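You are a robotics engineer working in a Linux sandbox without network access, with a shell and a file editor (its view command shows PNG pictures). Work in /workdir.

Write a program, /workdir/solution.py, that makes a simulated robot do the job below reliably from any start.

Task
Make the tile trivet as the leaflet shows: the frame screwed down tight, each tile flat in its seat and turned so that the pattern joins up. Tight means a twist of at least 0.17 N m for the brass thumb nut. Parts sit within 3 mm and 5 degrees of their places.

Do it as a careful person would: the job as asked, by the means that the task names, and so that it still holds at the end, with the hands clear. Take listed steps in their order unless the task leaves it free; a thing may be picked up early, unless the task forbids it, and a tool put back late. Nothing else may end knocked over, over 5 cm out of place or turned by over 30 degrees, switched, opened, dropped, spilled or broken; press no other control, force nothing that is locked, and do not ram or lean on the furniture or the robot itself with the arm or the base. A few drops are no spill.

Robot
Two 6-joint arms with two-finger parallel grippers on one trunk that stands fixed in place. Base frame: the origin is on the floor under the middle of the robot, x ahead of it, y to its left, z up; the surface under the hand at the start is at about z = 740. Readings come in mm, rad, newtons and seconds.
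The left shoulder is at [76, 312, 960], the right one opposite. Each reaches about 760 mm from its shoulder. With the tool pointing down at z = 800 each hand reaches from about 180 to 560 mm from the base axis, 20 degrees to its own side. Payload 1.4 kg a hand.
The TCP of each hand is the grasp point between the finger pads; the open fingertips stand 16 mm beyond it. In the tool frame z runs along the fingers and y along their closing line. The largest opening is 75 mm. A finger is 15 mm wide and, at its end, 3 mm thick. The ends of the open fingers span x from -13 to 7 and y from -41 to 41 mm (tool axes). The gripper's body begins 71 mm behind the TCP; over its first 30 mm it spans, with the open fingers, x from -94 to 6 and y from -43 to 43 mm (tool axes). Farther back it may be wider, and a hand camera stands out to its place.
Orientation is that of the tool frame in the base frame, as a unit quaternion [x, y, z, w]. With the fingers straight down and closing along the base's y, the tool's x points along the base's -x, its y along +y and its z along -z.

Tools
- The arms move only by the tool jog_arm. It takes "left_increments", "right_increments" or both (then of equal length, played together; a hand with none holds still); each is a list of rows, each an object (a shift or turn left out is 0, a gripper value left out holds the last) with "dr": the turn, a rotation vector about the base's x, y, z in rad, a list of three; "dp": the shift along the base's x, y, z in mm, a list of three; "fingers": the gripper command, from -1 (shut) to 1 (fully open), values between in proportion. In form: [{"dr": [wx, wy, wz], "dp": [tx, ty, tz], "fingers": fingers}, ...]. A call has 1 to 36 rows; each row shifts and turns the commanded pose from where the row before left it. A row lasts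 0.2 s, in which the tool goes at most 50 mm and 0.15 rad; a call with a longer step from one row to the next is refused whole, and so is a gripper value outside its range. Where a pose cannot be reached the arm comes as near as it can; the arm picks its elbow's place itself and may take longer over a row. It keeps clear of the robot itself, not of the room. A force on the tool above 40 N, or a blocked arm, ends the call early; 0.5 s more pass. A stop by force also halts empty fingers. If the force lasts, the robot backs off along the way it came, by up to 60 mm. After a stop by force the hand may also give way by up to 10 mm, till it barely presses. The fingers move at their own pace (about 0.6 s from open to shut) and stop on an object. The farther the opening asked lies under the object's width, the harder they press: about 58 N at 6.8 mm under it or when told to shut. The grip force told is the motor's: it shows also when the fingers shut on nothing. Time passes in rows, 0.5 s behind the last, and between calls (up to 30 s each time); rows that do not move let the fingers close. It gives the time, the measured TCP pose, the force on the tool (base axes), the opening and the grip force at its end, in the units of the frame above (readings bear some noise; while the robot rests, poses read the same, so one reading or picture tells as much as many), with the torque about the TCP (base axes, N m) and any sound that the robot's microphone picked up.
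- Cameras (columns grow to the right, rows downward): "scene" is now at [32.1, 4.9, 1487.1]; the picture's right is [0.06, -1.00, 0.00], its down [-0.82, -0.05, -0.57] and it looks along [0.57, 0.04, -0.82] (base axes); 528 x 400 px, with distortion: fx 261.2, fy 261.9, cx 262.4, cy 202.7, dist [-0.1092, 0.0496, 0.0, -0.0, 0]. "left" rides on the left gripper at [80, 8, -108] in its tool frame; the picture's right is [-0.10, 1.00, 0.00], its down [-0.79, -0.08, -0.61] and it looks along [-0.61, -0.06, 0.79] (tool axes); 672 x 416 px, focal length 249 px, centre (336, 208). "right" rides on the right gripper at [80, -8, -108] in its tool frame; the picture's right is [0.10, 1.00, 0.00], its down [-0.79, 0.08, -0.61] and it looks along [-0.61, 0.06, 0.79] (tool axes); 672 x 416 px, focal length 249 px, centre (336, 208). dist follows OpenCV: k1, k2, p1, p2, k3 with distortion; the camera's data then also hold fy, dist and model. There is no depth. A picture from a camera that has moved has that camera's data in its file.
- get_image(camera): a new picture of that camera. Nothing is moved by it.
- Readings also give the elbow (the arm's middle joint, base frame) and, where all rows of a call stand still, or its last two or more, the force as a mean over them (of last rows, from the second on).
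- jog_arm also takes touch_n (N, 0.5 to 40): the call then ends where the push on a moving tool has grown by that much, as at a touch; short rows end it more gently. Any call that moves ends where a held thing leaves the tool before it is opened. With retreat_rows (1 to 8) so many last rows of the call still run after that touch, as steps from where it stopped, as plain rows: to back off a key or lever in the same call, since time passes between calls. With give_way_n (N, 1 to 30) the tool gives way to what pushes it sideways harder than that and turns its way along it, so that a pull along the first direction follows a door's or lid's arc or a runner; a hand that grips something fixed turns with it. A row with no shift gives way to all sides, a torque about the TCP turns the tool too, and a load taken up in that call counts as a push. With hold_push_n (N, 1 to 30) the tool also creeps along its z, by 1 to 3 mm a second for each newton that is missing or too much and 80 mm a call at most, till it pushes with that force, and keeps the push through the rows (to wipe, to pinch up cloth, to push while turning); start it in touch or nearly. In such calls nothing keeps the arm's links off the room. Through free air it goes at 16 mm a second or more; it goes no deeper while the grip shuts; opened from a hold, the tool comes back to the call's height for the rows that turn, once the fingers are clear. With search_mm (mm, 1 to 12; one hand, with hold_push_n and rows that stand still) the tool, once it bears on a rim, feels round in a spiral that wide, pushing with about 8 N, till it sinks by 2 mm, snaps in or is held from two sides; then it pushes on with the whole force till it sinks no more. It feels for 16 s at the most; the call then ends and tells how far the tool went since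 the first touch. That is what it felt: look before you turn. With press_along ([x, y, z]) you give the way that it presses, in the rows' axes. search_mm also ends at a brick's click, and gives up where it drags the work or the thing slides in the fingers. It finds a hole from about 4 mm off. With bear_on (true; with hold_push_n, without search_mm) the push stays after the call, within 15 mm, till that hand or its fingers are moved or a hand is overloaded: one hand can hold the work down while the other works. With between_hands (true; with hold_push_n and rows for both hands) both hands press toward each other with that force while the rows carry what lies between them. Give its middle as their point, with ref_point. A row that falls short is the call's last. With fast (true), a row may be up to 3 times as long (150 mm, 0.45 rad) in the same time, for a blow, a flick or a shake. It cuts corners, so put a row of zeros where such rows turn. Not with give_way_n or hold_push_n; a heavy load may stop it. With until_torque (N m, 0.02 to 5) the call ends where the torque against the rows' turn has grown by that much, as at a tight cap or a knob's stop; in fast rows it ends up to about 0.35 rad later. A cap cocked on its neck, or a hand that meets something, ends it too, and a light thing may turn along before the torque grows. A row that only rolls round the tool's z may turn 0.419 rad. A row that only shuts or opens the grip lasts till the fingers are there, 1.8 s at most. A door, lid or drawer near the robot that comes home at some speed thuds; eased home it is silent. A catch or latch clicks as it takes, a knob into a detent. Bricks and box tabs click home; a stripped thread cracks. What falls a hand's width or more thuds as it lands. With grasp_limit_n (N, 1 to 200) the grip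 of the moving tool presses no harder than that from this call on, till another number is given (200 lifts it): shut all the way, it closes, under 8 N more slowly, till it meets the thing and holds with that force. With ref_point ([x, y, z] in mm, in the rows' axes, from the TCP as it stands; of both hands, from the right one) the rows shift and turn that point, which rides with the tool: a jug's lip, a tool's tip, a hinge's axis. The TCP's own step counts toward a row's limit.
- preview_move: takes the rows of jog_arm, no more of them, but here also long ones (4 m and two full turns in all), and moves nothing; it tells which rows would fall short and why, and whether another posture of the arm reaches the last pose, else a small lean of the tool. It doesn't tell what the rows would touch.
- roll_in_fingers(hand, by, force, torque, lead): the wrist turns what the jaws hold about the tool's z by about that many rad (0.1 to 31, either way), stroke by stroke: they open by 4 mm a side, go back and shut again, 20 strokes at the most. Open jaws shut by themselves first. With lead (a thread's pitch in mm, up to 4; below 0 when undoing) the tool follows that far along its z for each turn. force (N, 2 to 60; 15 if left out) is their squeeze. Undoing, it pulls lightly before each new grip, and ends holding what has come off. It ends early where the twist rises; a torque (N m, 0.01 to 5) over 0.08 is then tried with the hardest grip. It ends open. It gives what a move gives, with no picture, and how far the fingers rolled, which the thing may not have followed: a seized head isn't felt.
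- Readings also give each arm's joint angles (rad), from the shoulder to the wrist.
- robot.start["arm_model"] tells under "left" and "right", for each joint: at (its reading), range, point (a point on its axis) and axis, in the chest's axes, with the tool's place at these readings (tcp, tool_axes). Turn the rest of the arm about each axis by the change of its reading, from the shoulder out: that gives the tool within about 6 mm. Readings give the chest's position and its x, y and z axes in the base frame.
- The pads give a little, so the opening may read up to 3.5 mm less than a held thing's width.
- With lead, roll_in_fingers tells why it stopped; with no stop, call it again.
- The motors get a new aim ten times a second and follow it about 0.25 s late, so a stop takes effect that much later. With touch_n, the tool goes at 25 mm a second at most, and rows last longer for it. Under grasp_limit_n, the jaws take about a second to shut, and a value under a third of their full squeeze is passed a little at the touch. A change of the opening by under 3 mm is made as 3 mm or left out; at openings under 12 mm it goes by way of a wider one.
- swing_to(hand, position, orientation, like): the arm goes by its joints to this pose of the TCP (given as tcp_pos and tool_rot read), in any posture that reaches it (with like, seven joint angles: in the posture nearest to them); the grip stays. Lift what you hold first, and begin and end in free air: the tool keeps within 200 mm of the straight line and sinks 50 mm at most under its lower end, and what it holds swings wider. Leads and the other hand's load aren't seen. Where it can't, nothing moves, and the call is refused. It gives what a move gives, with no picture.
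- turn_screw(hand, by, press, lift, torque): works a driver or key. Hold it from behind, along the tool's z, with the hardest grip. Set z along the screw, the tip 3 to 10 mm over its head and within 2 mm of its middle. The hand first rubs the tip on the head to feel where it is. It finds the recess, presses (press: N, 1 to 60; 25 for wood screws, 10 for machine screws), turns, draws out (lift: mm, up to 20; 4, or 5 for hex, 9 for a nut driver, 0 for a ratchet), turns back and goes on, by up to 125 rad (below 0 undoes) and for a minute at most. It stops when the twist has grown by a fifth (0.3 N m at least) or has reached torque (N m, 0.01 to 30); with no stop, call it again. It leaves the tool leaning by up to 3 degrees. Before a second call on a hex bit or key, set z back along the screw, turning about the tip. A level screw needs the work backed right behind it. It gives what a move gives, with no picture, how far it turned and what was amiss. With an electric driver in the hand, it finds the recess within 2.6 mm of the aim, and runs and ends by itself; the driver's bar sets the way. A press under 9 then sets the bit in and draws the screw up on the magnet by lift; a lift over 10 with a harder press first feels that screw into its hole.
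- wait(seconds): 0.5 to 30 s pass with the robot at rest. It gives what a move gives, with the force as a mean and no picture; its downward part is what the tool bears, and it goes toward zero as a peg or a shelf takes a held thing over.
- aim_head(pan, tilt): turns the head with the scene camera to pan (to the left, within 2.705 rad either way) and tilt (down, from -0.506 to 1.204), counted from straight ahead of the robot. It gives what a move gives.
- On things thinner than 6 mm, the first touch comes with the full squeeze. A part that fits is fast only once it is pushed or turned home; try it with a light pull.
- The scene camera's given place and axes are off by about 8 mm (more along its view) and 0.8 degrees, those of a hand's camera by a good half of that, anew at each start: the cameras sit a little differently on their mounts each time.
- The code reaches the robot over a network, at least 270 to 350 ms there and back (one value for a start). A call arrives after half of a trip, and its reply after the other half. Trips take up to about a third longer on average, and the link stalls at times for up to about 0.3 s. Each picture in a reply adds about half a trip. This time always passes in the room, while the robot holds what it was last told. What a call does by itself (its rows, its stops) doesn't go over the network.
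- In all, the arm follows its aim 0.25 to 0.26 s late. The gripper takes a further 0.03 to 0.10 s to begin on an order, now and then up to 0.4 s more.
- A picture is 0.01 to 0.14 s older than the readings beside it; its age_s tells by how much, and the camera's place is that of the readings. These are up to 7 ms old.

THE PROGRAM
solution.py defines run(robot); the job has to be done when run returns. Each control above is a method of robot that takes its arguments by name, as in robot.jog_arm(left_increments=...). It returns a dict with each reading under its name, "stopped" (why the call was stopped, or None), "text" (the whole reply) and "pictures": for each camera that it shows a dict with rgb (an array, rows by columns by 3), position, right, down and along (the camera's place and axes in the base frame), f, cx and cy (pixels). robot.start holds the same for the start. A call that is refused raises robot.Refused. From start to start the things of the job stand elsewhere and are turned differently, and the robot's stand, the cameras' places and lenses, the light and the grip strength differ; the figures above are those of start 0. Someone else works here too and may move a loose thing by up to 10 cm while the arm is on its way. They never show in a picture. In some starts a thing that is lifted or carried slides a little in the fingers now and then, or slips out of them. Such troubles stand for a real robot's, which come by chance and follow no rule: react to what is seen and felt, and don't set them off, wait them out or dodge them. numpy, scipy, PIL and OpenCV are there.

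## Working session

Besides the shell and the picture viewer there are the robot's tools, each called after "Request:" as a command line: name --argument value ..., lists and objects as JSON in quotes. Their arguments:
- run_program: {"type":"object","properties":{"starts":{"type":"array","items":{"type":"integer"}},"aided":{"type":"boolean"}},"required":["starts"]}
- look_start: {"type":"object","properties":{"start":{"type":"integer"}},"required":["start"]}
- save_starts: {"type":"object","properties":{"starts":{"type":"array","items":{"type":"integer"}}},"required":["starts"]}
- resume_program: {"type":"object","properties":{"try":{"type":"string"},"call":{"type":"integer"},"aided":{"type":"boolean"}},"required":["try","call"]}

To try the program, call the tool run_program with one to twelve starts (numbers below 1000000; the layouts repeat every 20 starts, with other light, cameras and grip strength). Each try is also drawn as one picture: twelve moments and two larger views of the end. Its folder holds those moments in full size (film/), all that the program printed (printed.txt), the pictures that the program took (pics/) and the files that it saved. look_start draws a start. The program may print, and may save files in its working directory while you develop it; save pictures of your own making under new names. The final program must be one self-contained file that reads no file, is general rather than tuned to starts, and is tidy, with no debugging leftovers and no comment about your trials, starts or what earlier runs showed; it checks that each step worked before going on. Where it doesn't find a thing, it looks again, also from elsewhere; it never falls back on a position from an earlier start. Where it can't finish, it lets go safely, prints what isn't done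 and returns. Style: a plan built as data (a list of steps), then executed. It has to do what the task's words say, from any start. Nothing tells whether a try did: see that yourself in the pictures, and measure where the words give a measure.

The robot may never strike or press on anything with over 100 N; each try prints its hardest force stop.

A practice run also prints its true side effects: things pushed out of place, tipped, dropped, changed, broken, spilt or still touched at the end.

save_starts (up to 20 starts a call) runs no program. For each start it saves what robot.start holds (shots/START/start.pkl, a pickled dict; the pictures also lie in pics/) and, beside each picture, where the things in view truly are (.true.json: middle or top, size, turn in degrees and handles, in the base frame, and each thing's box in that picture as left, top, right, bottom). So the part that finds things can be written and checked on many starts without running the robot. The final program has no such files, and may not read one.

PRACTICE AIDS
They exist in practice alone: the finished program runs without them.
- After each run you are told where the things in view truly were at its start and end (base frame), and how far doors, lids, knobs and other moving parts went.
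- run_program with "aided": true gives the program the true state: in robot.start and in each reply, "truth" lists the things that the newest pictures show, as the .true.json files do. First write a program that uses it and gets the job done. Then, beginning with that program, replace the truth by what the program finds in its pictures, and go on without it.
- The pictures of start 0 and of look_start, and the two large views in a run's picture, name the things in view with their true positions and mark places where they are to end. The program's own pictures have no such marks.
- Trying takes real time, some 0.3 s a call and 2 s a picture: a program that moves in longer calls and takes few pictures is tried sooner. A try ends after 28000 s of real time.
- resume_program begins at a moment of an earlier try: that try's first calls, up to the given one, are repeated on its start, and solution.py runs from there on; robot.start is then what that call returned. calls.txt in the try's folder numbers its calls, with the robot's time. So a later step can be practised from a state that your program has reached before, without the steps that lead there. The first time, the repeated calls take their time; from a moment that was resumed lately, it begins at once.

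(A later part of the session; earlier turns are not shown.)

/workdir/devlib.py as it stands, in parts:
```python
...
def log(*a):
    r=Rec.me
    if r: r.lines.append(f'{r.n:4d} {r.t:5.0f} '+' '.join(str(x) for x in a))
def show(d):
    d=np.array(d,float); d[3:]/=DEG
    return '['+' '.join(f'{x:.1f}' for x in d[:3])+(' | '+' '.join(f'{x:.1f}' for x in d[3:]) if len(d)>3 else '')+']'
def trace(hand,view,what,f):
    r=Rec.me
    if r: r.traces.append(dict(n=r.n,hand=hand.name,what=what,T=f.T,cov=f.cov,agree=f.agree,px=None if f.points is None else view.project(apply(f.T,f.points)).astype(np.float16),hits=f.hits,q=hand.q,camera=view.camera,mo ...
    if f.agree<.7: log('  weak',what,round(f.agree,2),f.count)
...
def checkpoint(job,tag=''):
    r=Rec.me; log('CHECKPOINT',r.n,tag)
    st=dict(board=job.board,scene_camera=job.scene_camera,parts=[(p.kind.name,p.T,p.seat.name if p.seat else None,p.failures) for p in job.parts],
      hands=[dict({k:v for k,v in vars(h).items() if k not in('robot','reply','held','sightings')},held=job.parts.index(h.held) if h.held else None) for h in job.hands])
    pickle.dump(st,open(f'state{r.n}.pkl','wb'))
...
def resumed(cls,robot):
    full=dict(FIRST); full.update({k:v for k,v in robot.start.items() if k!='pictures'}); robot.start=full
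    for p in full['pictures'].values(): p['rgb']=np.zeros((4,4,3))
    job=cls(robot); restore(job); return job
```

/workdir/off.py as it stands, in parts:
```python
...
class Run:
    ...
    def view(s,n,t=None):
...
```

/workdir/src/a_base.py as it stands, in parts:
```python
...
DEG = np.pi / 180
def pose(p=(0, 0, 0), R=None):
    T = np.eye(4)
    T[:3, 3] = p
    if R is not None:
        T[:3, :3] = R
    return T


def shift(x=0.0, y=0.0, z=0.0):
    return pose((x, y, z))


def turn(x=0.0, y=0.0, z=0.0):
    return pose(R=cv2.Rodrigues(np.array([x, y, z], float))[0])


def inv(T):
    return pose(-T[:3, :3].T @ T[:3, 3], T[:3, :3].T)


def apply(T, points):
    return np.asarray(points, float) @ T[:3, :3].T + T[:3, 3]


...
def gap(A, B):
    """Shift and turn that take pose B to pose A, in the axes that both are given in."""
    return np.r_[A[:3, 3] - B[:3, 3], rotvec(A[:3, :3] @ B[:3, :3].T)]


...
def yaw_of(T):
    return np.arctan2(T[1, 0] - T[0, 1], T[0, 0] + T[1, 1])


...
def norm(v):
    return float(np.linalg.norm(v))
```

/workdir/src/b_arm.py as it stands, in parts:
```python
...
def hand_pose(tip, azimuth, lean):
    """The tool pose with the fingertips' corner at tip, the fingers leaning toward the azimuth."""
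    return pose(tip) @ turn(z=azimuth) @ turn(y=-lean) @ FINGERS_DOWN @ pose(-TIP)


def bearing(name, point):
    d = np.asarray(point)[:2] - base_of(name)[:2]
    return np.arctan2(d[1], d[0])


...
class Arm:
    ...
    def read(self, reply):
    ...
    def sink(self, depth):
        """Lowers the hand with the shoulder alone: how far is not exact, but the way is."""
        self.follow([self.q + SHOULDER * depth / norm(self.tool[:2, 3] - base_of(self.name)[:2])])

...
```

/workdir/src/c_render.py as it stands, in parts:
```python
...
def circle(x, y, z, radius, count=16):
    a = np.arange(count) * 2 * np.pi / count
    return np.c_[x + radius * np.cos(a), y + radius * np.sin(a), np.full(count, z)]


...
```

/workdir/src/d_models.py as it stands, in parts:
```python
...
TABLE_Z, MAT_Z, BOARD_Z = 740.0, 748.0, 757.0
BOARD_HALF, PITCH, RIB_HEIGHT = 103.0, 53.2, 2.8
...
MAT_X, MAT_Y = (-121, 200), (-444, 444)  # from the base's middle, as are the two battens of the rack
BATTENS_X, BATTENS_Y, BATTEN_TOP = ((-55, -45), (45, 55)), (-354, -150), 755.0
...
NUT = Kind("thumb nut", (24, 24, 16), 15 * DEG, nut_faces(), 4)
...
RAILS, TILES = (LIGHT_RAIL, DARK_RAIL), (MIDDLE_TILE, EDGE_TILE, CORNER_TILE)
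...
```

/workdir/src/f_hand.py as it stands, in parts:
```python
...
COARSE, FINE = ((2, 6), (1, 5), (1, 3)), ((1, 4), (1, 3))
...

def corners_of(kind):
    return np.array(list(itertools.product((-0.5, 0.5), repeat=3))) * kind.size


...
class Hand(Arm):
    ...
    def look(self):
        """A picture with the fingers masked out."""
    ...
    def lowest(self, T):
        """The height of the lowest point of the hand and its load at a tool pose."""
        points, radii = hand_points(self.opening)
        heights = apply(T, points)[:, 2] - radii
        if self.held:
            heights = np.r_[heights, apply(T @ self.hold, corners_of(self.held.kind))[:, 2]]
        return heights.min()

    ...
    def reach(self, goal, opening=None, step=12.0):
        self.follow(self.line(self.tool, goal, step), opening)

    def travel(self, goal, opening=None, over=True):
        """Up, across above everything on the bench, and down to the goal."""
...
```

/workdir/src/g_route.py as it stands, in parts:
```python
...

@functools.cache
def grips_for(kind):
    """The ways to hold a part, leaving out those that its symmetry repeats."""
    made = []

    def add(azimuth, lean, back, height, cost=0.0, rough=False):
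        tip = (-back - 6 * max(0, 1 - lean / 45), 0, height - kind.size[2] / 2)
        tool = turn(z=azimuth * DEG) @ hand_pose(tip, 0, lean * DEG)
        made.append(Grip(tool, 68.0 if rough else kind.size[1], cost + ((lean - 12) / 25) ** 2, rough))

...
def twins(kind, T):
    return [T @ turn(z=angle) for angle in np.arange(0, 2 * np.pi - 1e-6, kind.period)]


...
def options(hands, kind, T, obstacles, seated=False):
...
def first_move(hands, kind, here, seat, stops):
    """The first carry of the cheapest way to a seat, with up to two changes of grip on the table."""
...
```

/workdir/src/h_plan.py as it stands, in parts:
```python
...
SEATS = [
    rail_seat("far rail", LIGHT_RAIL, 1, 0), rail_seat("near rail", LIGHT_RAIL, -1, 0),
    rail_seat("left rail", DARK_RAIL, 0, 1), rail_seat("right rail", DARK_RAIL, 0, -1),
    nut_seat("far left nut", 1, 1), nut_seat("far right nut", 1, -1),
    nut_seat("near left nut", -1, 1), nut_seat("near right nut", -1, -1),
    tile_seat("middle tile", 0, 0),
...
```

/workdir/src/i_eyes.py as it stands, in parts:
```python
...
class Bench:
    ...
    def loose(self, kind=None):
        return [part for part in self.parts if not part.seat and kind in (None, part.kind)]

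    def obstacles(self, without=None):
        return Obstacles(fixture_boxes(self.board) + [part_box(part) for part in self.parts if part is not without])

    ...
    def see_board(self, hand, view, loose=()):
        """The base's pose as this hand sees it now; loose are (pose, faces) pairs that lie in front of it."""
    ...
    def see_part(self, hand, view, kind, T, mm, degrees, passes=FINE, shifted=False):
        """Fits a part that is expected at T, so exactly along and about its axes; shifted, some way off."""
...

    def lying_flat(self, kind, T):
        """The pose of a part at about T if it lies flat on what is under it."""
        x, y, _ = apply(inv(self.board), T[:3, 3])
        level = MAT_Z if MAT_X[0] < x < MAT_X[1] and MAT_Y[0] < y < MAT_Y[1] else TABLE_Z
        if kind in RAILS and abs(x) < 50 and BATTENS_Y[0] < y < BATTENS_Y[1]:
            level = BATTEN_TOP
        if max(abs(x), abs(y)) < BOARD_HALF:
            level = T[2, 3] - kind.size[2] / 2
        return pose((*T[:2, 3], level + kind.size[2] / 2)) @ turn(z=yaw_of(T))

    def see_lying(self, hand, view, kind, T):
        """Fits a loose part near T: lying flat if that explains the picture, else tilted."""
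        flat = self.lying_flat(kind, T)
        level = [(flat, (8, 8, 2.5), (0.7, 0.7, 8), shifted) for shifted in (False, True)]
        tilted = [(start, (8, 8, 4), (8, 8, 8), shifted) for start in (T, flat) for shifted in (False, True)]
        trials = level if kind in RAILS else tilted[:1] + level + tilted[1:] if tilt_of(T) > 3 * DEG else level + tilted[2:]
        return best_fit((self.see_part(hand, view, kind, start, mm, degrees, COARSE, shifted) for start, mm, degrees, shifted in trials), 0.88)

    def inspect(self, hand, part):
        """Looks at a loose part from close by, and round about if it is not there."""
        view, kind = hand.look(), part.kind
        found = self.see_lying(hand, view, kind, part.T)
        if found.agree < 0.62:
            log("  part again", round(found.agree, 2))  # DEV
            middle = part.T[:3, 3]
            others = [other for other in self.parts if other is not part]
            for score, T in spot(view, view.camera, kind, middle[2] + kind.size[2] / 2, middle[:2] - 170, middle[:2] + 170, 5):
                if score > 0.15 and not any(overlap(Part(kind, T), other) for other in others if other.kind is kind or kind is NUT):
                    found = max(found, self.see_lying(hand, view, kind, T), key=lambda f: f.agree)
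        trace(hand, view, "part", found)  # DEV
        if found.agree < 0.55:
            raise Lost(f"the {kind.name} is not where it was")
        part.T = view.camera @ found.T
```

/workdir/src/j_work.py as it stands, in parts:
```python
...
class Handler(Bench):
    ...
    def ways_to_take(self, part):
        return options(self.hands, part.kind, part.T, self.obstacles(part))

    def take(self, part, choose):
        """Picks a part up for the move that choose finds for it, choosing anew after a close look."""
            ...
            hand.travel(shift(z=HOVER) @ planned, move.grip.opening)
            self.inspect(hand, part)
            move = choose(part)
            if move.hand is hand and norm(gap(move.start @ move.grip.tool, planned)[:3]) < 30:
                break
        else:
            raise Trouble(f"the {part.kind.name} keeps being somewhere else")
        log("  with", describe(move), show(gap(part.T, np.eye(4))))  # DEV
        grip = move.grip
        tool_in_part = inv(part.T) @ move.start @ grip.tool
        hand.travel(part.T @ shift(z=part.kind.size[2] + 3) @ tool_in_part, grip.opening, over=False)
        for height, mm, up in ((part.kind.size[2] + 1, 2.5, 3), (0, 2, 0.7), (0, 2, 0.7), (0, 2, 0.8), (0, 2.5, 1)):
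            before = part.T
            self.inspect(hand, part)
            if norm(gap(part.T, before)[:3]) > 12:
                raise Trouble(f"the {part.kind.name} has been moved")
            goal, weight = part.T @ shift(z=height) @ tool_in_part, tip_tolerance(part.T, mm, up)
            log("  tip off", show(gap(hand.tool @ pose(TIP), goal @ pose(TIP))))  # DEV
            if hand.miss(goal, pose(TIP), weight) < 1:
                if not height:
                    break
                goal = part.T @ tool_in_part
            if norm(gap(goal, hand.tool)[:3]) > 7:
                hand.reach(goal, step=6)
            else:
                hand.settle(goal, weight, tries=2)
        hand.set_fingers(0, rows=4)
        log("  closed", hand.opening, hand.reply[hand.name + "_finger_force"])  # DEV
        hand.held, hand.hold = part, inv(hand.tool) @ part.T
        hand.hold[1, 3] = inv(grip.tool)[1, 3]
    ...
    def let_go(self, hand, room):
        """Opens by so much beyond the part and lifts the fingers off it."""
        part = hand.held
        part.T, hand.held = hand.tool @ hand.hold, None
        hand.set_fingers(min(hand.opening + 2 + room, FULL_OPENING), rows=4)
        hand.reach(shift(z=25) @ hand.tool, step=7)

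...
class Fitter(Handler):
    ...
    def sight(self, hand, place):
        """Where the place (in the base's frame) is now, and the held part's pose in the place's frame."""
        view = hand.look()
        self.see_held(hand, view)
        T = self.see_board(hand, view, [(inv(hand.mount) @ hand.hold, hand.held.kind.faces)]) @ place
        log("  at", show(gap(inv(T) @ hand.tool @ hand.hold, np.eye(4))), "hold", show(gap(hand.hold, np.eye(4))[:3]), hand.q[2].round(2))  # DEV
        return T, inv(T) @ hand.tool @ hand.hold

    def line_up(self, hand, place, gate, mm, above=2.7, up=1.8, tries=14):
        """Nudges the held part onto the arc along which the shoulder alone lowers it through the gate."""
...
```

```bash
cd /workdir; cat build.py devlib.py e1.py hdr.py off.py ov.py cmp.py bunlib.py; tail -40 runs/013_start3/log.txt
```

```text
import sys,glob
# build.py final | dev [experiment.py]
src=''.join(('\n' if i else '')+open(f).read() for i,f in enumerate(sorted(glob.glob('src/*.py'))))
if sys.argv[1]=='final': src=''.join(l for l in src.splitlines(True) if not l.rstrip().endswith('# DEV'))
else: src+=''.join(open(f).read() for f in sys.argv[2:])+open('devlib.py').read()
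import os
if os.environ.get('RESUME'):
    import base64,pickle
    d,n=os.environ['RESUME'].split(':'); d=glob.glob('runs/'+d)[0]
    first=pickle.load(open(d+'/rec.pkl','rb'))['start']
    src+='import base64\nSTATE=%r\nFIRST=pickle.loads(base64.b64decode(%r))\n'%(base64.b64encode(open(f'{d}/state{n}.pkl','rb').read()),base64.b64encode(pickle.dumps(first)))
compile(src,'solution.py','exec'); open('solution.py','w').write(src); print(len(src.splitlines()),'lines')

import pickle, time, traceback
np.set_printoptions(precision=1,suppress=True,linewidth=200)
class Rec:
    """dev only: records calls"""
    me=None
    def __init__(s,r): s.r=r; s.start=r.start; s.Refused=r.Refused; s.calls=[]; s.t=0; s.n=0; s.truth=r.start.get('truth'); s.lines=[]; s.traces=[]; s.moves=[]; Rec.me=s
    def __getattr__(s,name):
        def f(**k):
            try: o=getattr(s.r,name)(**k)
            except s.Refused as e: s.calls.append((name,k,str(e))); log('REFUSED',name,str(e)[:200]); raise
            s.n+=1; s.t=o.get('time_s',s.t)
            if o.get('pictures') and 'truth' in o: s.truth=o['truth']
            if o.get('stopped'): log('STOPPED',o['stopped'])
            c=dict(o)
            if o.get('pictures'): c['pictures']={n:{a:b for a,b in p.items() if a!='rgb'} for n,p in o['pictures'].items()}
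            s.calls.append((name,k,c))
            return o
        return f
    def save(s):
        open('log.txt','w').write('\n'.join(s.lines)+'\n')
        st=dict(s.start); st['pictures']={n:{a:b for a,b in p.items() if a!='rgb'} for n,p in st['pictures'].items()}
        pickle.dump(dict(start=st,calls=s.calls,traces=s.traces,moves=s.moves),open('rec.pkl','wb'))
def log(*a):
    r=Rec.me
    if r: r.lines.append(f'{r.n:4d} {r.t:5.0f} '+' '.join(str(x) for x in a))
def show(d):
    d=np.array(d,float); d[3:]/=DEG
    return '['+' '.join(f'{x:.1f}' for x in d[:3])+(' | '+' '.join(f'{x:.1f}' for x in d[3:]) if len(d)>3 else '')+']'
def trace(hand,view,what,f):
    r=Rec.me
    if r: r.traces.append(dict(n=r.n,hand=hand.name,what=what,T=f.T,cov=f.cov,agree=f.agree,px=None if f.points is None else view.project(apply(f.T,f.points)).astype(np.float16),hits=f.hits,q=hand.q,camera=view.camera,mount=hand.mount,opening=hand.opening))
    if f.agree<.7: log('  weak',what,round(f.agree,2),f.count)
def describe(m):
    if m.hand is None: return 'NONE'
    t=m.grip.tool; side=np.arcsin(t[2,1])/DEG; lean=np.arctan2(-t[2,0],-t[2,2])/DEG
    return f"{m.hand.name} lean{lean:.0f} side{side:.0f} az{yaw_of(m.start@t@FINGERS_DOWN)/DEG:.0f} tip{apply(t,TIP)}"+(' rough' if m.grip.rough else '')+(' final' if m.final else f' to {m.end[:2,3]}')+f" cost{m.cost:.1f}"
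_send=Arm.send
def _logged(self,c,*a,**k):
    q0=self.q.copy(); e=self.boost.copy(); _send(self,c,*a,**k)
    if Rec.me: Rec.me.moves.append((Rec.me.n,self.name,q0,np.array(c),self.q.copy(),e))
Arm.send=_logged
_run=run
def run(robot):
    r=Rec(robot); t0=time.process_time()
    try: (globals().get('experiment') or _run)(r)
    except Exception: log(traceback.format_exc()); print(traceback.format_exc()[-700:])
    finally: log('cpu',round(time.process_time()-t0)); r.save(); print('calls',r.n,'time',r.t,'cpu',round(time.process_time()-t0))
KINDS={k.name:k for k in (LIGHT_RAIL,DARK_RAIL,NUT)+TILES}
def checkpoint(job,tag=''):
    r=Rec.me; log('CHECKPOINT',r.n,tag)
    st=dict(board=job.board,scene_camera=job.scene_camera,parts=[(p.kind.name,p.T,p.seat.name if p.seat else None,p.failures) for p in job.parts],
      hands=[dict({k:v for k,v in vars(h).items() if k not in('robot','reply','held','sightings')},held=job.parts.index(h.held) if h.held else None) for h in job.hands])
    pickle.dump(st,open(f'state{r.n}.pkl','wb'))
def restore(job):
    import base64
    st=pickle.loads(base64.b64decode(STATE)); seats={s.name:s for s in SEATS}
    job.board,job.scene_camera=st['board'],st['scene_camera']
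    job.parts=[Part(KINDS[k],T,seats.get(s),f) for k,T,s,f in st['parts']]
    for h,d in zip(job.hands,st['hands']):
        vars(h).update(d); h.held=None if d['held'] is None else job.parts[d['held']]
def resumed(cls,robot):
    full=dict(FIRST); full.update({k:v for k,v in robot.start.items() if k!='pictures'}); robot.start=full
    for p in full['pictures'].values(): p['rgb']=np.zeros((4,4,3))
    job=cls(robot); restore(job); return job

def experiment(robot):
    job=Fitter(robot)
    for h in job.hands: h.take_command()
    job.find_board()
    for h in job.hands:
        job.give_room(h); job.calibrate(h)
    job.find_parts(); checkpoint(job)
    for seat in SEATS[:4]: job.install(seat); checkpoint(job,seat.name)
    job.scene_view()
import glob as _g
for _f in sorted(_g.glob('/workdir/src/*.py')): exec(compile(open(_f).read(),_f,'exec'))
import pickle,json,sys
np.set_printoptions(precision=2,suppress=True,linewidth=170)
exec(compile(open('/workdir/devlib.py').read(),'/workdir/devlib.py','exec'))
# offline access to a run's pictures
exec(open('/workdir/hdr.py').read())
import glob
class Run:
    def __init__(s,name):
        s.d=d=glob.glob(f'/workdir/runs/{name}')[0]; s.R=R=pickle.load(open(d+'/rec.pkl','rb'))
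        files=sorted((f for f in glob.glob(d+'/pics/*.png') if not f.split('/')[-1].startswith('000')),key=lambda f:int(f.split('/')[-1].split('_')[0]))
        s.calls=[c for c in R['calls'] if isinstance(c[2],dict)]
        ns=[i+1 for i,c in enumerate(s.calls) if c[0]=='get_image']; s.F=dict(zip(ns,files)); s.traces=R['traces']
    def view(s,n,t=None):
        c=s.calls[n-1]; p=dict(c[2]['pictures'][c[1]['camera']]); p['rgb']=cv2.imread(s.F[n])[...,::-1]
        v=make_view(p)
        t=t or next((t for t in s.traces if t['n']==n),None)
        if t:
            v.camera=t['camera']; v.clear[BODY_ROW:]=False; fingers=np.zeros(v.clear.shape,np.uint8)
            for points in finger_points(t['opening']):
                cv2.fillConvexPoly(fingers,np.int32(np.rint(cv2.convexHull(np.float32(v.project(apply(inv(t['mount']),points)))))),1)
            v.clear&=cv2.dilate(fingers,np.ones((3,3)))==0
        return v
    def at(s,n): return {t['what']:t for t in s.traces if t['n']==n}
# ov.py run cols scale crop|- n1 n2 ... : pictures of calls with fitted edge points
import sys,glob,pickle,cv2,numpy as np
d=glob.glob(f'runs/{sys.argv[1]}*')[0]; cols=int(sys.argv[2]); sc=float(sys.argv[3]); crop=[0,0,672,290] if sys.argv[4]=='-' else [int(v) for v in sys.argv[4].split(',')]
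R=pickle.load(open(d+'/rec.pkl','rb')); files=sorted(f for f in glob.glob(d+'/pics/*.png') if not f.split('/')[-1].startswith('000'))
files.sort(key=lambda f:int(f.split('/')[-1].split('_')[0]))
ns=[i+1 for i,c in enumerate([c for c in R['calls'] if isinstance(c[2],dict)]) if c[0]=='get_image']; F=dict(zip(ns,files)); ims=[]
for a in sys.argv[5:]:
    plain=a.endswith('p'); n=int(a.rstrip('p')); n=min(F,key=lambda k:abs(k-n))
    im=cv2.resize(cv2.imread(F[n])[crop[1]:crop[3],crop[0]:crop[2]],None,fx=sc,fy=sc,interpolation=cv2.INTER_CUBIC if sc>=1 else cv2.INTER_AREA); txt=str(n)
    for t in R['traces']:
        if t['n']==n and t['px'] is not None:
            txt+=f" {t['what']}{t['agree']:.2f}"
            if not plain:
              for p,h in zip(t['px'].astype(float),t['hits']): cv2.circle(im,(int((p[0]-crop[0]+.5)*sc),int((p[1]-crop[1]+.5)*sc)),1 if sc>1.4 else 0,((255,120,0) if t['what']=='board' else (0,220,0)) if h else (0,0,255),-1)
    cv2.putText(im,txt,(3,14),0,.5,(0,0,255),1); ims.append(im)
h=max(i.shape[0] for i in ims); w=max(i.shape[1] for i in ims); ims=[np.pad(i,((0,h-i.shape[0]),(0,w-i.shape[1]),(0,0))) for i in ims]
while len(ims)%cols: ims.append(ims[0]*0)
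cv2.imwrite('v/o.png',np.vstack([np.hstack(ims[i:i+cols]) for i in range(0,len(ims),cols)]))
# cmp.py run n l,t,r,b scale kind : picture | model | blend
exec(open('off.py').read())
rows=[]
l,t,rr,b=[int(v) for v in sys.argv[2].split(',')]; sc=float(sys.argv[3]); kind=globals()[sys.argv[4]]
for spec in sys.argv[5:]:
    rn,n=(spec.split(':') if ':' in spec else (sys.argv[1],spec)); r=Run(rn)
    n=min(r.F,key=lambda k:abs(k-int(n))); v=r.view(n); a=r.at(n); c=v.crop(l,t,rr,b)
    bodies=[(x['T'],BOARD.faces+MAT_FACES if w=='board' else kind.faces) for w,x in a.items()]
    d,_,_=render(c,bodies,3,MAT)
    up=lambda im:cv2.resize(im,None,fx=sc,fy=sc,interpolation=cv2.INTER_CUBIC)
    big=View(None,rescaled(c.K,sc),c.camera,np.ones((int(c.clear.shape[0]*sc),int(c.clear.shape[1]*sc)),bool)); D,_,_=render(big,bodies,1,MAT)
    E=cv2.Canny(D.astype(np.uint8),20,40); o=up(c.rgb); o[E>0]=(0,255,0)
    rows.append(np.hstack([up(c.rgb),o,up(d)]))
cv2.imwrite('v/o.png',np.vstack(rows)[...,::-1].clip(0,255).astype(np.uint8))
exec(open('off.py').read())
np.set_printoptions(precision=2)
def edges_of(v,T,faces,others=()):
    e=find_edges(v.crop(*extent(v,T,faces,12)),T,faces,others,3,3,WOOD,2)
    k=np.argmax(e.scores*np.exp(-.5*(e.shifts/2)**2),1); i=np.arange(len(k)); sh,sc=e.shifts[i,k],e.scores[i,k]; ok=sc>.7
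    return apply(inv(T),e.points)[ok],edge_jacobian(v,e.points,e.normals,T[:3,3])[ok],sh[ok]
def bundle(data,names,sig):
    """data: (G,J,sh) ; J columns are free per view"""
    N=len(names); x=np.zeros(N); ps=[np.zeros(d[1].shape[1]) for d in data]
    for it in range(15):
        H=np.diag(1/np.asarray(sig,float)**2*np.ones(N)); b=np.zeros(N); keep=[]; res=[]
        for (A,J,sh),p in zip(data,ps):
            e=sh-A@x-J@p; w=1/(1+(e/(1.5 if it<4 else .7))**2)**2; res.append(e)
            M=np.linalg.inv((J.T*w)@J+np.eye(J.shape[1])*1e-2); B=(A.T*w)@J; g=(J.T*w)@sh
            H+=(A.T*w)@A-B@M@B.T; b+=(A.T*w)@sh-B@M@g; keep.append((M,B,g))
        x=np.linalg.solve(H,b); ps=[M@(g-B.T@x) for M,B,g in keep]
    print({n:f'{a:.2f}±{s:.2f}' for n,a,s in zip(names,x,np.sqrt(np.diag(np.linalg.inv(H))))},'med',np.median(abs(np.concatenate(res))).round(2),len(data))
    return x,ps
  95   191   tip off [1.6 2.3 2.3 | -0.3 -0.0 0.5]
  97   194   tip off [-0.2 -0.3 -0.9 | -0.3 0.1 0.1]
  99   196   tip off [1.5 -0.3 -0.1 | -0.3 -0.3 -0.0]
 100   198   closed 23.0 54.8
 102   201   hold off [1.2 -0.0 -0.7 | -0.2 0.3 0.0] 23.0
 102   201 INSERT left rail rest 0.0 slant 0.0
 104   206   at [-2.5 1.4 19.7 | -0.2 0.7 0.7] hold [-18.0 -0.0 28.7] 1.18
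 104   206      miss [ 5.1 -0.8 -0.9  0.1 -1.5 -2. ]
 106   209   at [0.9 -0.6 17.6 | -0.6 -0.4 -0.3] hold [-18.0 -0.0 28.5] 1.17
 106   209      miss [-0.5  1.5  0.3  0.2  0.3  0.9]
 108   210   at [-0.0 1.2 17.3 | -0.2 -0.1 0.0] hold [-18.1 0.0 28.5] 1.17
 108   210      miss [ 0.7 -1.2  0.5  0.1 -0.  -0. ]
 110   212   at [0.1 0.8 17.5 | -0.3 -0.1 0.1] hold [-18.0 0.0 28.3] 1.17
 110   212      miss [ 0.6 -0.6  0.4  0.1 -0.  -0.3]
 112   215   at [-0.5 -0.2 12.7 | -0.6 0.1 -0.1] hold [-17.9 -0.0 28.1] 1.17
 114   218   weak held 0.68 200
 114   218   at [0.1 0.1 5.0 | -0.2 -0.2 0.1] hold [-17.9 -0.0 28.3] 1.19
 117   223   seated [-3.4 0.1 3.0 | 0.4 1.5 0.1] 0.77
 117   223 CHECKPOINT 117 left rail
 117   223 TAKE dark rail right lean10 side0 az0 tip[-31.7   0.   -2.9] final cost3.3
 119   229   with right lean10 side0 az-0 tip[-31.7   0.   -2.9] final cost3.3 [517.3 -419.1 758.6 | 0.1 -0.0 -0.3]
 121   232   tip off [-0.5 1.2 0.6 | -0.1 -0.1 0.1]
 123   235   tip off [-0.6 1.1 -1.1 | 0.1 0.0 0.1]
 126   238   tip off [0.2 -0.9 -1.0 | -0.5 -0.3 -0.3]
 129   241   tip off [0.5 0.7 -1.0 | -1.6 -0.0 0.1]
 132   244   tip off [0.2 0.1 -1.1 | -1.7 0.2 0.0]
 133   246   closed 23.5 55.3
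 135   249   hold off [-0.0 0.0 -0.8 | -0.9 -0.0 0.2] 23.5
 135   249 INSERT right rail rest 0.0 slant 0.0
 137   254   at [-2.4 3.4 20.0 | -0.4 0.7 0.9] hold [-25.6 0.2 18.6] 1.11
 137   254      miss [ 5.7 -4.2 -1.   0.1 -1.7 -2.7]
 139   256   at [3.1 0.9 16.9 | -0.8 -0.5 0.4] hold [-25.6 0.2 18.4] 1.12
 139   256      miss [-3.7 -1.1  0.7  0.2  0.5 -1.2]
 141   258   at [1.2 0.4 17.4 | -1.5 -0.6 -0.1] hold [-25.8 -0.0 17.5] 1.12
 141   258      miss [-0.8 -0.3  0.4  0.4  0.6  0.2]
 143   260   at [-0.1 -0.2 11.1 | -1.2 -0.5 -0.1] hold [-26.0 -0.2 16.9] 1.12
 145   264   at [-0.0 0.0 8.9 | -1.7 1.1 0.1] hold [-25.7 -0.1 17.5] 1.12
 148   268   seated [-0.7 0.4 3.5 | 6.8 0.7 -0.0] 0.78
 148   268 CHECKPOINT 148 right rail
 150   274 cpu 20
```

View /workdir/start0/pics/000_scene.png

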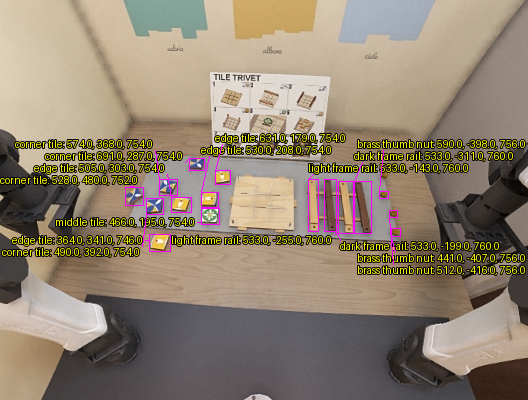

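```bash
cd /workdir; python3 - <<'E'
import re
p='src/j_work.py'; s=open(p).read()
s=s.replace("""        grip = move.grip
        tool_in_part = inv(part.T) @ move.start @ grip.tool
        hand.travel(part.T @ shift(z=part.kind.size[2] + 3) @ tool_in_part, grip.opening, over=False)""","""        grip, part.T = move.grip, move.start
        hand.travel(part.T @ shift(z=part.kind.size[2] + 3) @ grip.tool, grip.opening, over=False)""")
s=s.replace("part.T @ shift(z=height) @ tool_in_part","part.T @ shift(z=height) @ grip.tool").replace("goal = part.T @ tool_in_part","goal = part.T @ grip.tool")
open(p,'w').write(s)
p='src/i_eyes.py'; s=open(p).read()
s=s.replace("""        part.T = view.camera @ found.T
""","""        part.T = min(twins(kind, view.camera @ found.T), key=lambda T: norm(gap(T, part.T)[3:]))
""")
open(p,'w').write(s)
E
cat > e2.py <<'E'

def nutz(robot):
    return [(t['name'][:5],t.get('middle') or t.get('top')) for t in robot.truth if 'nut' in t['name']]
def experiment(robot):
    job=resumed(Fitter,robot)
    seat=SEATS[7]; kind=NUT
    hand=job.hands[1]
    there=options(job.hands,kind,job.board@seat.T,job.obstacles(),seated=True)
    log(there.cost)
    there.cost[:,1:]=np.inf
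    def choose(part): return first_move(job.hands,kind,job.ways_to_take(part),there,lambda: [])
    part=min(job.loose(kind),key=lambda p: choose(p).cost)
    move=job.take(part,choose); hand=move.hand; place=inv(job.board)@move.end
    log(robot.truth)
    hand.travel(job.board@place@shift(z=seat.entry+9)@inv(hand.hold))
    T=job.line_up(hand,place,shift(z=seat.entry),0.7)
    checkpoint(job,'lined up')
    for d in (4,3,3):
        hand.sink(d); job.sight(hand,place); log(hand.reply['right_contact_force'])
    checkpoint(job,'down')
E
cat runs/013_start0/calls.txt | tail -5; ls runs/013_start0/; RESUME=013_start0:146 python3 build.py dev e2.py
```

```text
144 258.2 s jog_arm
145 260.7 s jog_arm
146 261.0 s get_image
147 267.5 s jog_arm
148 267.8 s get_image
calls.txt
film
film.png
log.txt
pics
printed.txt
rec.pkl
solution.py
state115.pkl
state146.pkl
state38.pkl
state65.pkl
state95.pkl
1712 lines
```

Request:
resume_program --try "013_start0" --call 146 --aided true

```text
start 0: the program ran to its end; ended at 267 s after 2 calls; force stops 0; side effects: none; picture: runs/014_start0/film.png
truly, at the start (base frame, mm): light frame rail middle [533.0, -143.0, 760.0], turned 0.0 degrees; light frame rail middle [533.0, -255.0, 760.0], turned 0.0 degrees; dark frame rail middle [533.0, -199.0, 760.0], turned 0.0 degrees; dark frame rail middle [533.0, -311.0, 760.0], turned 0.0 degrees; middle tile middle [466.0, 195.0, 754.0], turned 91.0 degrees; edge tile middle [364.0, 341.0, 746.0], turned -4.0 degrees; edge tile middle [505.0, 303.0, 754.0], turned -94.0 degrees; edge tile middle [530.0, 208.0, 754.0], turned -178.0 degrees; edge tile middle [631.0, 179.0, 754.0], turned -75.0 degrees; corner tile middle [528.0, 480.0, 752.0], turned -139.0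 degrees; corner tile middle [490.0, 392.0, 754.0], turned -80.0 degrees; corner tile middle [691.0, 287.0, 754.0], turned 180.0 degrees; corner tile middle [574.0, 368.0, 754.0], turned -9.0 degrees; brass thumb nut middle [441.0, -407.0, 756.0], turned -55.0 degrees; brass thumb nut middle [512.0, -416.0, 756.0], turned 60.0 degrees; brass thumb nut middle [590.0, -398.0, 756.0], turned 38.0 degrees
truly, at the end (base frame, mm): light frame rail middle [441.0, 24.0, 763.0], turned 90.0 degrees; light frame rail middle [623.0, 25.0, 763.0], turned 90.0 degrees; dark frame rail middle [532.0, -66.0, 763.0], turned 0.0 degrees; dark frame rail middle [532.0, 115.0, 763.0], turned 0.0 degrees; middle tile middle [466.0, 195.0, 754.0], turned 91.0 degrees; edge tile middle [364.0, 341.0, 746.0], turned -4.0 degrees; edge tile middle [505.0, 303.0, 754.0], turned -94.0 degrees; edge tile middle [530.0, 208.0, 754.0], turned -178.0 degrees; edge tile middle [631.0, 179.0, 754.0], turned -75.0 degrees; corner tile middle [528.0, 480.0, 752.0], turned -139.0 degrees; corner tile middle [490.0, 392.0, 754.0], turned -80.0 degrees; corner tile middle [691.0, 287.0, 754.0], turned 180.0 degrees; corner tile middle [574.0, 368.0, 754.0], turned -9.0 degrees; brass thumb nut middle [441.0, -407.0, 756.0], turned -55.0 degrees; brass thumb nut middle [512.0, -416.0, 756.0], turned 60.0 degrees; brass thumb nut middle [590.0, -398.0, 756.0], turned 38.0 degrees
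Traceback (most recent call last):
  File "solution.py", line 1690, in run
    try: (globals().get('experiment') or _run)(r)
         ~~~~~~~~~~~~~~~~~~~~~~~~~~~~~~~~~~~~~^^^
  File "solution.py", line 1637, in experiment
    move=job.take(part,choose); hand=move.hand; place=inv(job.board)@move.end
  File "solution.py", line 1461, in take
    raise Trouble(f"no hand can take the {part.kind.name}")
<run_path>.Trouble: no hand can take the thumb nut

calls 2 time 266.6 cpu 1
```

```bash
cd /workdir; cat runs/014_start0/log.txt | head; python3 - <<'E'
exec(open('hdr.py').read())
st=pickle.load(open('runs/013_start0/state146.pkl','rb'))
for k,T,s,f in st['parts']: print(k,T[:3,3],round(yaw_of(T)/DEG),s)
print(st['board'][:3,3])
for h in st['hands']: print(h['calibration'])
E
```

```text
   0     0 [[inf 5.3 0.1 0.1 0.1 0.1 0.1]
 [0.1 0.1 0.1 0.1 0.1 0.1 0.1]]
   0     0 TAKE thumb nut right lean0 side0 az-15 tip[-6.   0.  -2.5] final cost3.3
   2   267 Traceback (most recent call last):
  File "solution.py", line 1690, in run
    try: (globals().get('experiment') or _run)(r)
         ~~~~~~~~~~~~~~~~~~~~~~~~~~~~~~~~~~~~~^^^
  File "solution.py", line 1637, in experiment
    move=job.take(part,choose); hand=move.hand; place=inv(job.board)@move.end
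  File "solution.py", line 1461, in take
middle tile [478. 206. 754.] 0 None
edge tile [644. 192. 754.] 15 None
edge tile [516. 314. 754.] 0 None
edge tile [540. 220. 754.] -90 None
edge tile [370. 348. 754.] 90 None
corner tile [502. 404. 754.] -75 None
corner tile [586. 380. 754.] -15 None
corner tile [704. 300. 754.] -180 None
corner tile [538. 492. 754.] -135 None
light rail [452.4  35.5 762.5] 90 near rail
light rail [634.7  36.5 762.5] 90 far rail
dark rail [543.5 -54.6 762.5] 0 right rail
dark rail [544.3 126.6 762.5] 0 left rail
thumb nut [ 450. -394.  756.] 0 None
thumb nut [ 522. -404.  756.] 0 None
thumb nut [ 598. -384.  756.] 0 None
thumb nut [ 688. -406.  756.] 0 None
[544.3  36.6 757. ]
[-0.   0.   0.  -0.   0.  -0.  -0.  -0.   6.3  8.7  1.3]
[ 0.   0.   0.   0.  -0.   0.  -0.  -0.  17.7 11.8  1. ]
```

```bash
cd /workdir; ls runs/014_start0/pics | tail -3; python3 - <<'E'
exec(open('hdr.py').read())
R=pickle.load(open('runs/014_start0/rec.pkl','rb'))
for t in R['traces']: print(t['n'],t['what'],t['agree'],show(gap(t['camera']@t['T'],np.eye(4))))
print([c[0] for c in R['calls']])
E
python3 ov.py 014_start0 1 1.5 - 2
```

```text
176_right.png
178_right.json
178_right.png
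2 part 0.865546218487395 [450.9 -399.3 748.4 | -0.2 -0.4 -0.0]
['jog_arm', 'get_image']
```

View /workdir/v/o.png

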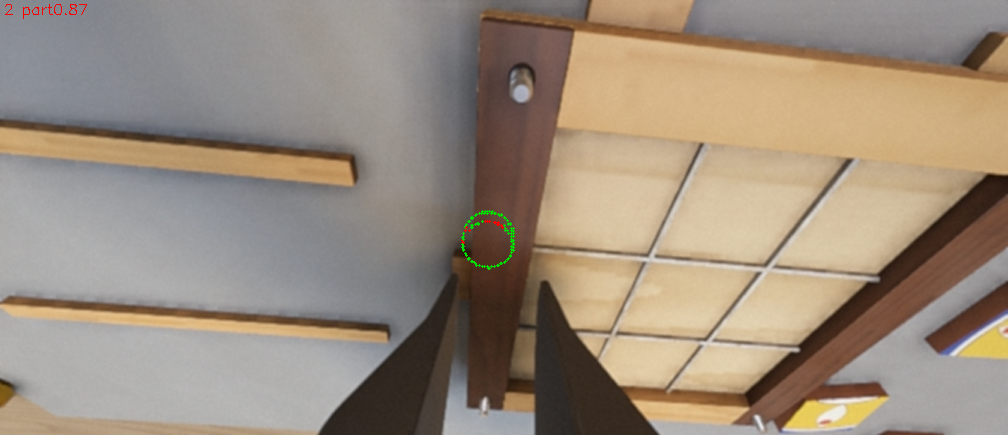

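```bash
cd /workdir; sed -i 's/F=dict(zip(ns,files))/F=dict(zip(ns,files[len(files)-len(ns):]))/' ov.py off.py; grep -c "len(files)-len(ns)" ov.py off.py; python3 cmp.py 014_start0 290,125,360,190 5 NUT 2
```

```text
ov.py:1
off.py:1
```

View /workdir/v/o.png

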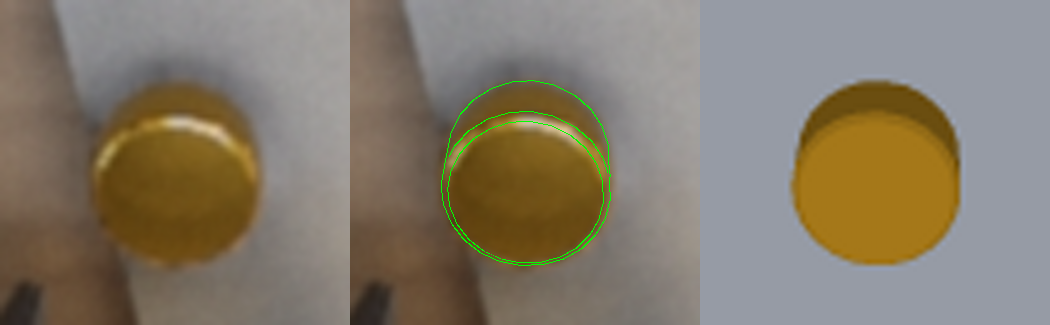

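```bash
cd /workdir; python3 - <<'E'
p='src/i_eyes.py'; s=open(p).read()
old=s[s.index("    def lying_flat"):s.index("    def see_lying")]
new='''    def level_under(self, points):
        """The height of the table, the mat or the rack at these points."""
        x, y, _ = apply(inv(self.board), points).T
        level = np.where((MAT_X[0] < x) & (x < MAT_X[1]) & (MAT_Y[0] < y) & (y < MAT_Y[1]), MAT_Z, TABLE_Z)
        for low, high in BATTENS_X:
            level[(low < x) & (x < high) & (BATTENS_Y[0] < y) & (y < BATTENS_Y[1])] = BATTEN_TOP
        return np.where(np.maximum(abs(x), abs(y)) < BOARD_HALF, BOARD_Z, level)

    def resting(self, kind, T):
        """A loose part's pose, raised or lowered to where it touches what is under it."""
        points = apply(T, surface_of(kind))
        sunk = (self.level_under(points) - points[:, 2]).max()
        return T if np.abs(apply(inv(self.board), T[:3, 3])[:2]).max() < BOARD_HALF else shift(z=sunk) @ T

    def lying_flat(self, kind, T):
        """The pose of a part at about T if it lies flat."""
        flat = pose(T[:3, 3]) @ turn(z=yaw_of(T))
        if kind in RAILS or np.abs(apply(inv(self.board), T[:3, 3])[:2]).max() < BOARD_HALF:
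            return self.resting(kind, flat)
        return shift(z=self.level_under(T[None, :3, 3])[0] + kind.size[2] / 2 - T[2, 3]) @ flat

'''
s=s.replace(old,new); open(p,'w').write(s)
p='src/f_hand.py'; s=open(p).read()
s=s.replace('''def corners_of(kind):
    return np.array(list(itertools.product((-0.5, 0.5), repeat=3))) * kind.size
''','''@functools.cache
def surface_of(kind):
    """Points along a part's edges."""
    if kind is NUT:
        return np.r_[circle(0, 0, -8, 11), circle(0, 0, 8, 11)]
    along = np.linspace(-0.5, 0.5, kind.size[0] // 5)
    edges = [(t, s) for t in along for s in (-0.5, 0.5)] + [(s, t) for t in np.linspace(-0.5, 0.5, 10) for s in (-0.5, 0.5)]
    return np.array([(x, y, z) for x, y in edges for z in (-0.5, 0.5)]) * kind.size
''').replace("corners_of(self.held.kind)","surface_of(self.held.kind)")
open(p,'w').write(s)
p='src/j_work.py'; s=open(p).read()
s=s.replace("return options(self.hands, part.kind, part.T, self.obstacles(part))","return options(self.hands, part.kind, self.resting(part.kind, part.T), self.obstacles(part))")
s=s.replace("grip, part.T = move.grip, move.start","grip, part.T = move.grip, pose(part.T[:3, 3], move.start[:3, :3])")
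open(p,'w').write(s)
E
grep -n corners_of src/*.py; RESUME=013_start0:146 python3 build.py dev e2.py
```

```text
1729 lines
```

Request:
resume_program --try "013_start0" --call 146 --aided true

```text
start 0: the program ran to its end; ended at 292 s after 19 calls; force stops 0; side effects: trivet nut1 is still touched; picture: runs/015_start0/film.png
truly, at the start (base frame, mm): light frame rail middle [533.0, -143.0, 760.0], turned 0.0 degrees; light frame rail middle [533.0, -255.0, 760.0], turned 0.0 degrees; dark frame rail middle [533.0, -199.0, 760.0], turned 0.0 degrees; dark frame rail middle [533.0, -311.0, 760.0], turned 0.0 degrees; middle tile middle [466.0, 195.0, 754.0], turned 91.0 degrees; edge tile middle [364.0, 341.0, 746.0], turned -4.0 degrees; edge tile middle [505.0, 303.0, 754.0], turned -94.0 degrees; edge tile middle [530.0, 208.0, 754.0], turned -178.0 degrees; edge tile middle [631.0, 179.0, 754.0], turned -75.0 degrees; corner tile middle [528.0, 480.0, 752.0], turned -139.0 degrees; corner tile middle [490.0, 392.0, 754.0], turned -80.0 degrees; corner tile middle [691.0, 287.0, 754.0], turned 180.0 degrees; corner tile middle [574.0, 368.0, 754.0], turned -9.0 degrees; brass thumb nut middle [441.0, -407.0, 756.0], turned -55.0 degrees; brass thumb nut middle [512.0, -416.0, 756.0], turned 60.0 degrees; brass thumb nut middle [590.0, -398.0, 756.0], turned 38.0 degrees
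truly, at the end (base frame, mm): light frame rail middle [441.0, 24.0, 763.0], turned 90.0 degrees; light frame rail middle [623.0, 25.0, 763.0], turned 90.0 degrees; dark frame rail middle [532.0, -66.0, 763.0], turned 0.0 degrees; dark frame rail middle [532.0, 115.0, 763.0], turned 0.0 degrees; middle tile middle [466.0, 195.0, 754.0], turned 91.0 degrees; edge tile middle [364.0, 341.0, 746.0], turned -4.0 degrees; edge tile middle [505.0, 303.0, 754.0], turned -94.0 degrees; edge tile middle [530.0, 208.0, 754.0], turned -178.0 degrees; edge tile middle [631.0, 179.0, 754.0], turned -75.0 degrees; corner tile middle [528.0, 480.0, 752.0], turned -139.0 degrees; corner tile middle [490.0, 392.0, 754.0], turned -80.0 degrees; corner tile middle [691.0, 287.0, 754.0], turned 180.0 degrees; corner tile middle [574.0, 368.0, 754.0], turned -9.0 degrees; brass thumb nut middle [438.0, -67.0, 790.0], turned -14.0 degrees; brass thumb nut middle [512.0, -416.0, 756.0], turned 60.0 degrees; brass thumb nut middle [678.0, -418.0, 756.0], turned 6.0 degrees
Traceback (most recent call last):
  File "solution.py", line 1707, in run
    try: (globals().get('experiment') or _run)(r)
         ~~~~~~~~~~~~~~~~~~~~~~~~~~~~~~~~~~~~~^^^
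  File "solution.py", line 1657, in experiment
    T=job.line_up(hand,place,shift(z=seat.entry),0.7)
  File "solution.py", line 1575, in line_up
    raise Trouble(f"the {hand.held.kind.name} has turned in the fingers")
<run_path>.Trouble: the thumb nut has turned in the fingers

calls 19 time 291.2 cpu 2
```

```bash
cd /workdir; cut -c1-700 runs/015_start0/log.txt
```

```text
   0     0 [[inf 5.3 0.1 0.1 0.1 0.1 0.1]
 [0.1 0.1 0.1 0.1 0.1 0.1 0.1]]
   0     0 TAKE thumb nut right lean0 side0 az-15 tip[-6.   0.  -2.5] final cost3.3
   2   267   with right lean0 side0 az-15 tip[-6.   0.  -2.5] final cost3.3 [451.3 -399.1 748.3 | -0.3 -0.6 -0.0]
   4   269   tip off [0.1 1.6 -1.0 | -0.5 -0.5 0.2]
   6   272   tip off [-1.7 1.7 -1.4 | 0.3 0.4 -0.0]
   9   275   tip off [-0.6 -0.2 -1.9 | -0.5 0.1 0.2]
  12   278   tip off [-0.4 0.1 -0.5 | 0.0 0.6 -0.0]
  13   281   closed 22.6 58.0
  15   283   weak held 0.7 82
  15   283   hold off [-2.2 0.2 2.0 | -0.9 -1.6 -0.0] 22.6
  15   283 [{'name': 'light frame rail', 'centre': [441.0, 24.0, 763.0], 'size': [206.0, 24.0, 11.0], 'yaw': 90.0, 'tilt': 0, 'foot_top_z': [758.0, 769.0]}, {'name': 'light frame rail', 'centre': [623.0, 25.0, 763.0], 'size': [206.0, 24.0, 11.0], 'yaw': 90.0, 'tilt': 0, 'foot_top_z': [758.0, 769.0]}, {'name': 'dark frame rail', 'centre': [532.0, -66.0, 763.0], 'size': [206.0, 24.0, 11.0], 'yaw': 0.0, 'tilt': 0, 'foot_top_z': [758.0, 769.0]}, {'name': 'dark frame rail', 'centre': [532.0, 115.0, 763.0], 'size': [206.0, 24.0, 11.0], 'yaw': 0.0, 'tilt': 0, 'foot_top_z': [758.0, 769.0]}, {'name': 'middle tile', 'centre': [466.0, 195.0, 754.0], 'size': [50.0, 50.0, 12.0], 'yaw': 91.0, 'tilt': 0, '
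  17   289   weak held 0.69 75
  17   289   at [1.9 0.4 17.8 | 1.9 0.8 -0.1] hold [-1.6 0.0 14.9] 0.99
  17   289      miss [ 1.7 -0.5 -2.8 -1.  -1.   0. ]
  19   291   at [-5.9 1.3 15.1 | 3.7 -19.9 -4.2] hold [3.9 0.6 8.1] 1.0
  19   291      miss [11.4 -1.8 -1.3 -2.1 10.7  0.1]
  19   291 Traceback (most recent call last):
  File "solution.py", line 1707, in run
    try: (globals().get('experiment') or _run)(r)
         ~~~~~~~~~~~~~~~~~~~~~~~~~~~~~~~~~~~~~^^^
  File "solution.py", line 1657, in experiment
    T=job.line_up(hand,place,shift(z=seat.entry),0.7)
  File "solution.py", line 1575, in line_up
    raise Trouble(f"the {hand.held.kind.name} has turned in the fingers")
<run_path>.Trouble: the thumb nut has turned in the fingers

  19   291 cpu 2
```

```bash
cd /workdir; python3 cmp.py 015_start0 280,130,390,250 2.7 NUT 6 12 15 19
```

```text
(no output)
```

View /workdir/v/o.png

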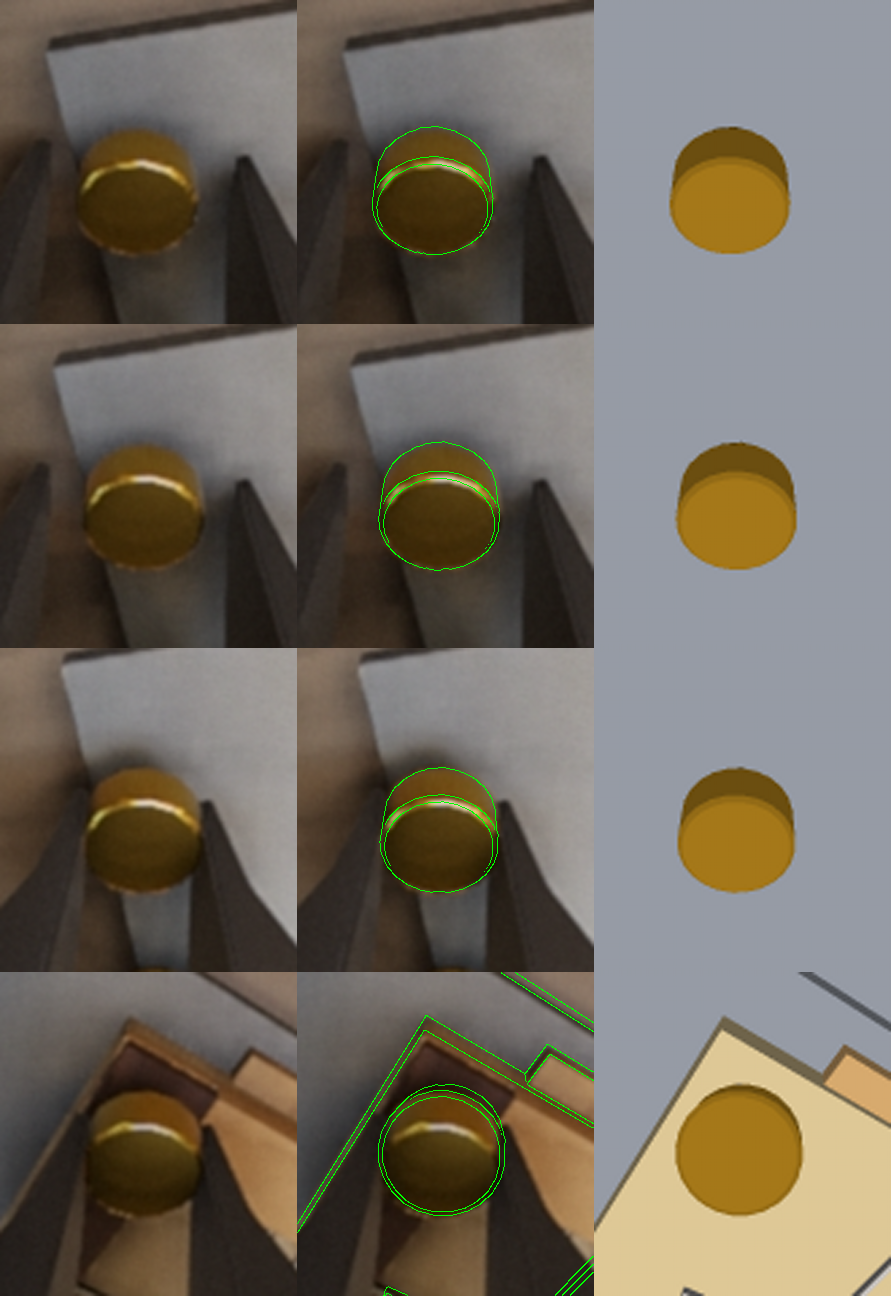

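```bash
cd /workdir; cat > e2.py <<'E'

def experiment(robot):
    job=resumed(Fitter,robot)
    seat=SEATS[7]; kind=NUT
    hand=job.hands[1]
    there=options(job.hands,kind,job.board@seat.T,job.obstacles(),seated=True)
    there.cost[:,1:]=np.inf
    def choose(part): return first_move(job.hands,kind,job.ways_to_take(part),there,lambda: [])
    part=min(job.loose(kind),key=lambda p: choose(p).cost)
    move=job.take(part,choose); hand=move.hand; place=inv(job.board)@move.end
    checkpoint(job,'held')
    spot_=job.board@shift(-52,-52,8)@turn(z=yaw_of(place))
    hand.travel(shift(z=5)@spot_@inv(hand.hold)); hand.reach(shift(z=-3)@spot_@inv(hand.hold),step=4); job.let_go(hand,30)
    b=bearing('right',spot_[:3,3])
    for az,lean,back,up in ((0,0,0,10),(0,0,-30,10),(0,15,0,10),(0,30,0,12),(0,30,-25,14),(0,45,0,22),(0,45,-30,26),(40,35,0,14),(-40,35,-20,14),(0,50,-40,34),(0,10,30,40)):
        a=b+az*DEG
        hand.travel(hand_pose(spot_[:3,3]+[-back*np.cos(a),-back*np.sin(a),up],a,lean*DEG),75)
        view=hand.look(); job.see_board(hand,view)
        found=job.see_part(hand,view,NUT,hand.board@inv(job.board)@spot_,(4,4,.5),(.3,.3,1),COARSE); trace(hand,view,'part',found)
        log(az,lean,show(gap(inv(hand.board)@view.camera@found.T,np.eye(4))),found.agree)
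E
RESUME=013_start0:146 python3 build.py dev e2.py
```

```text
1729 lines
```

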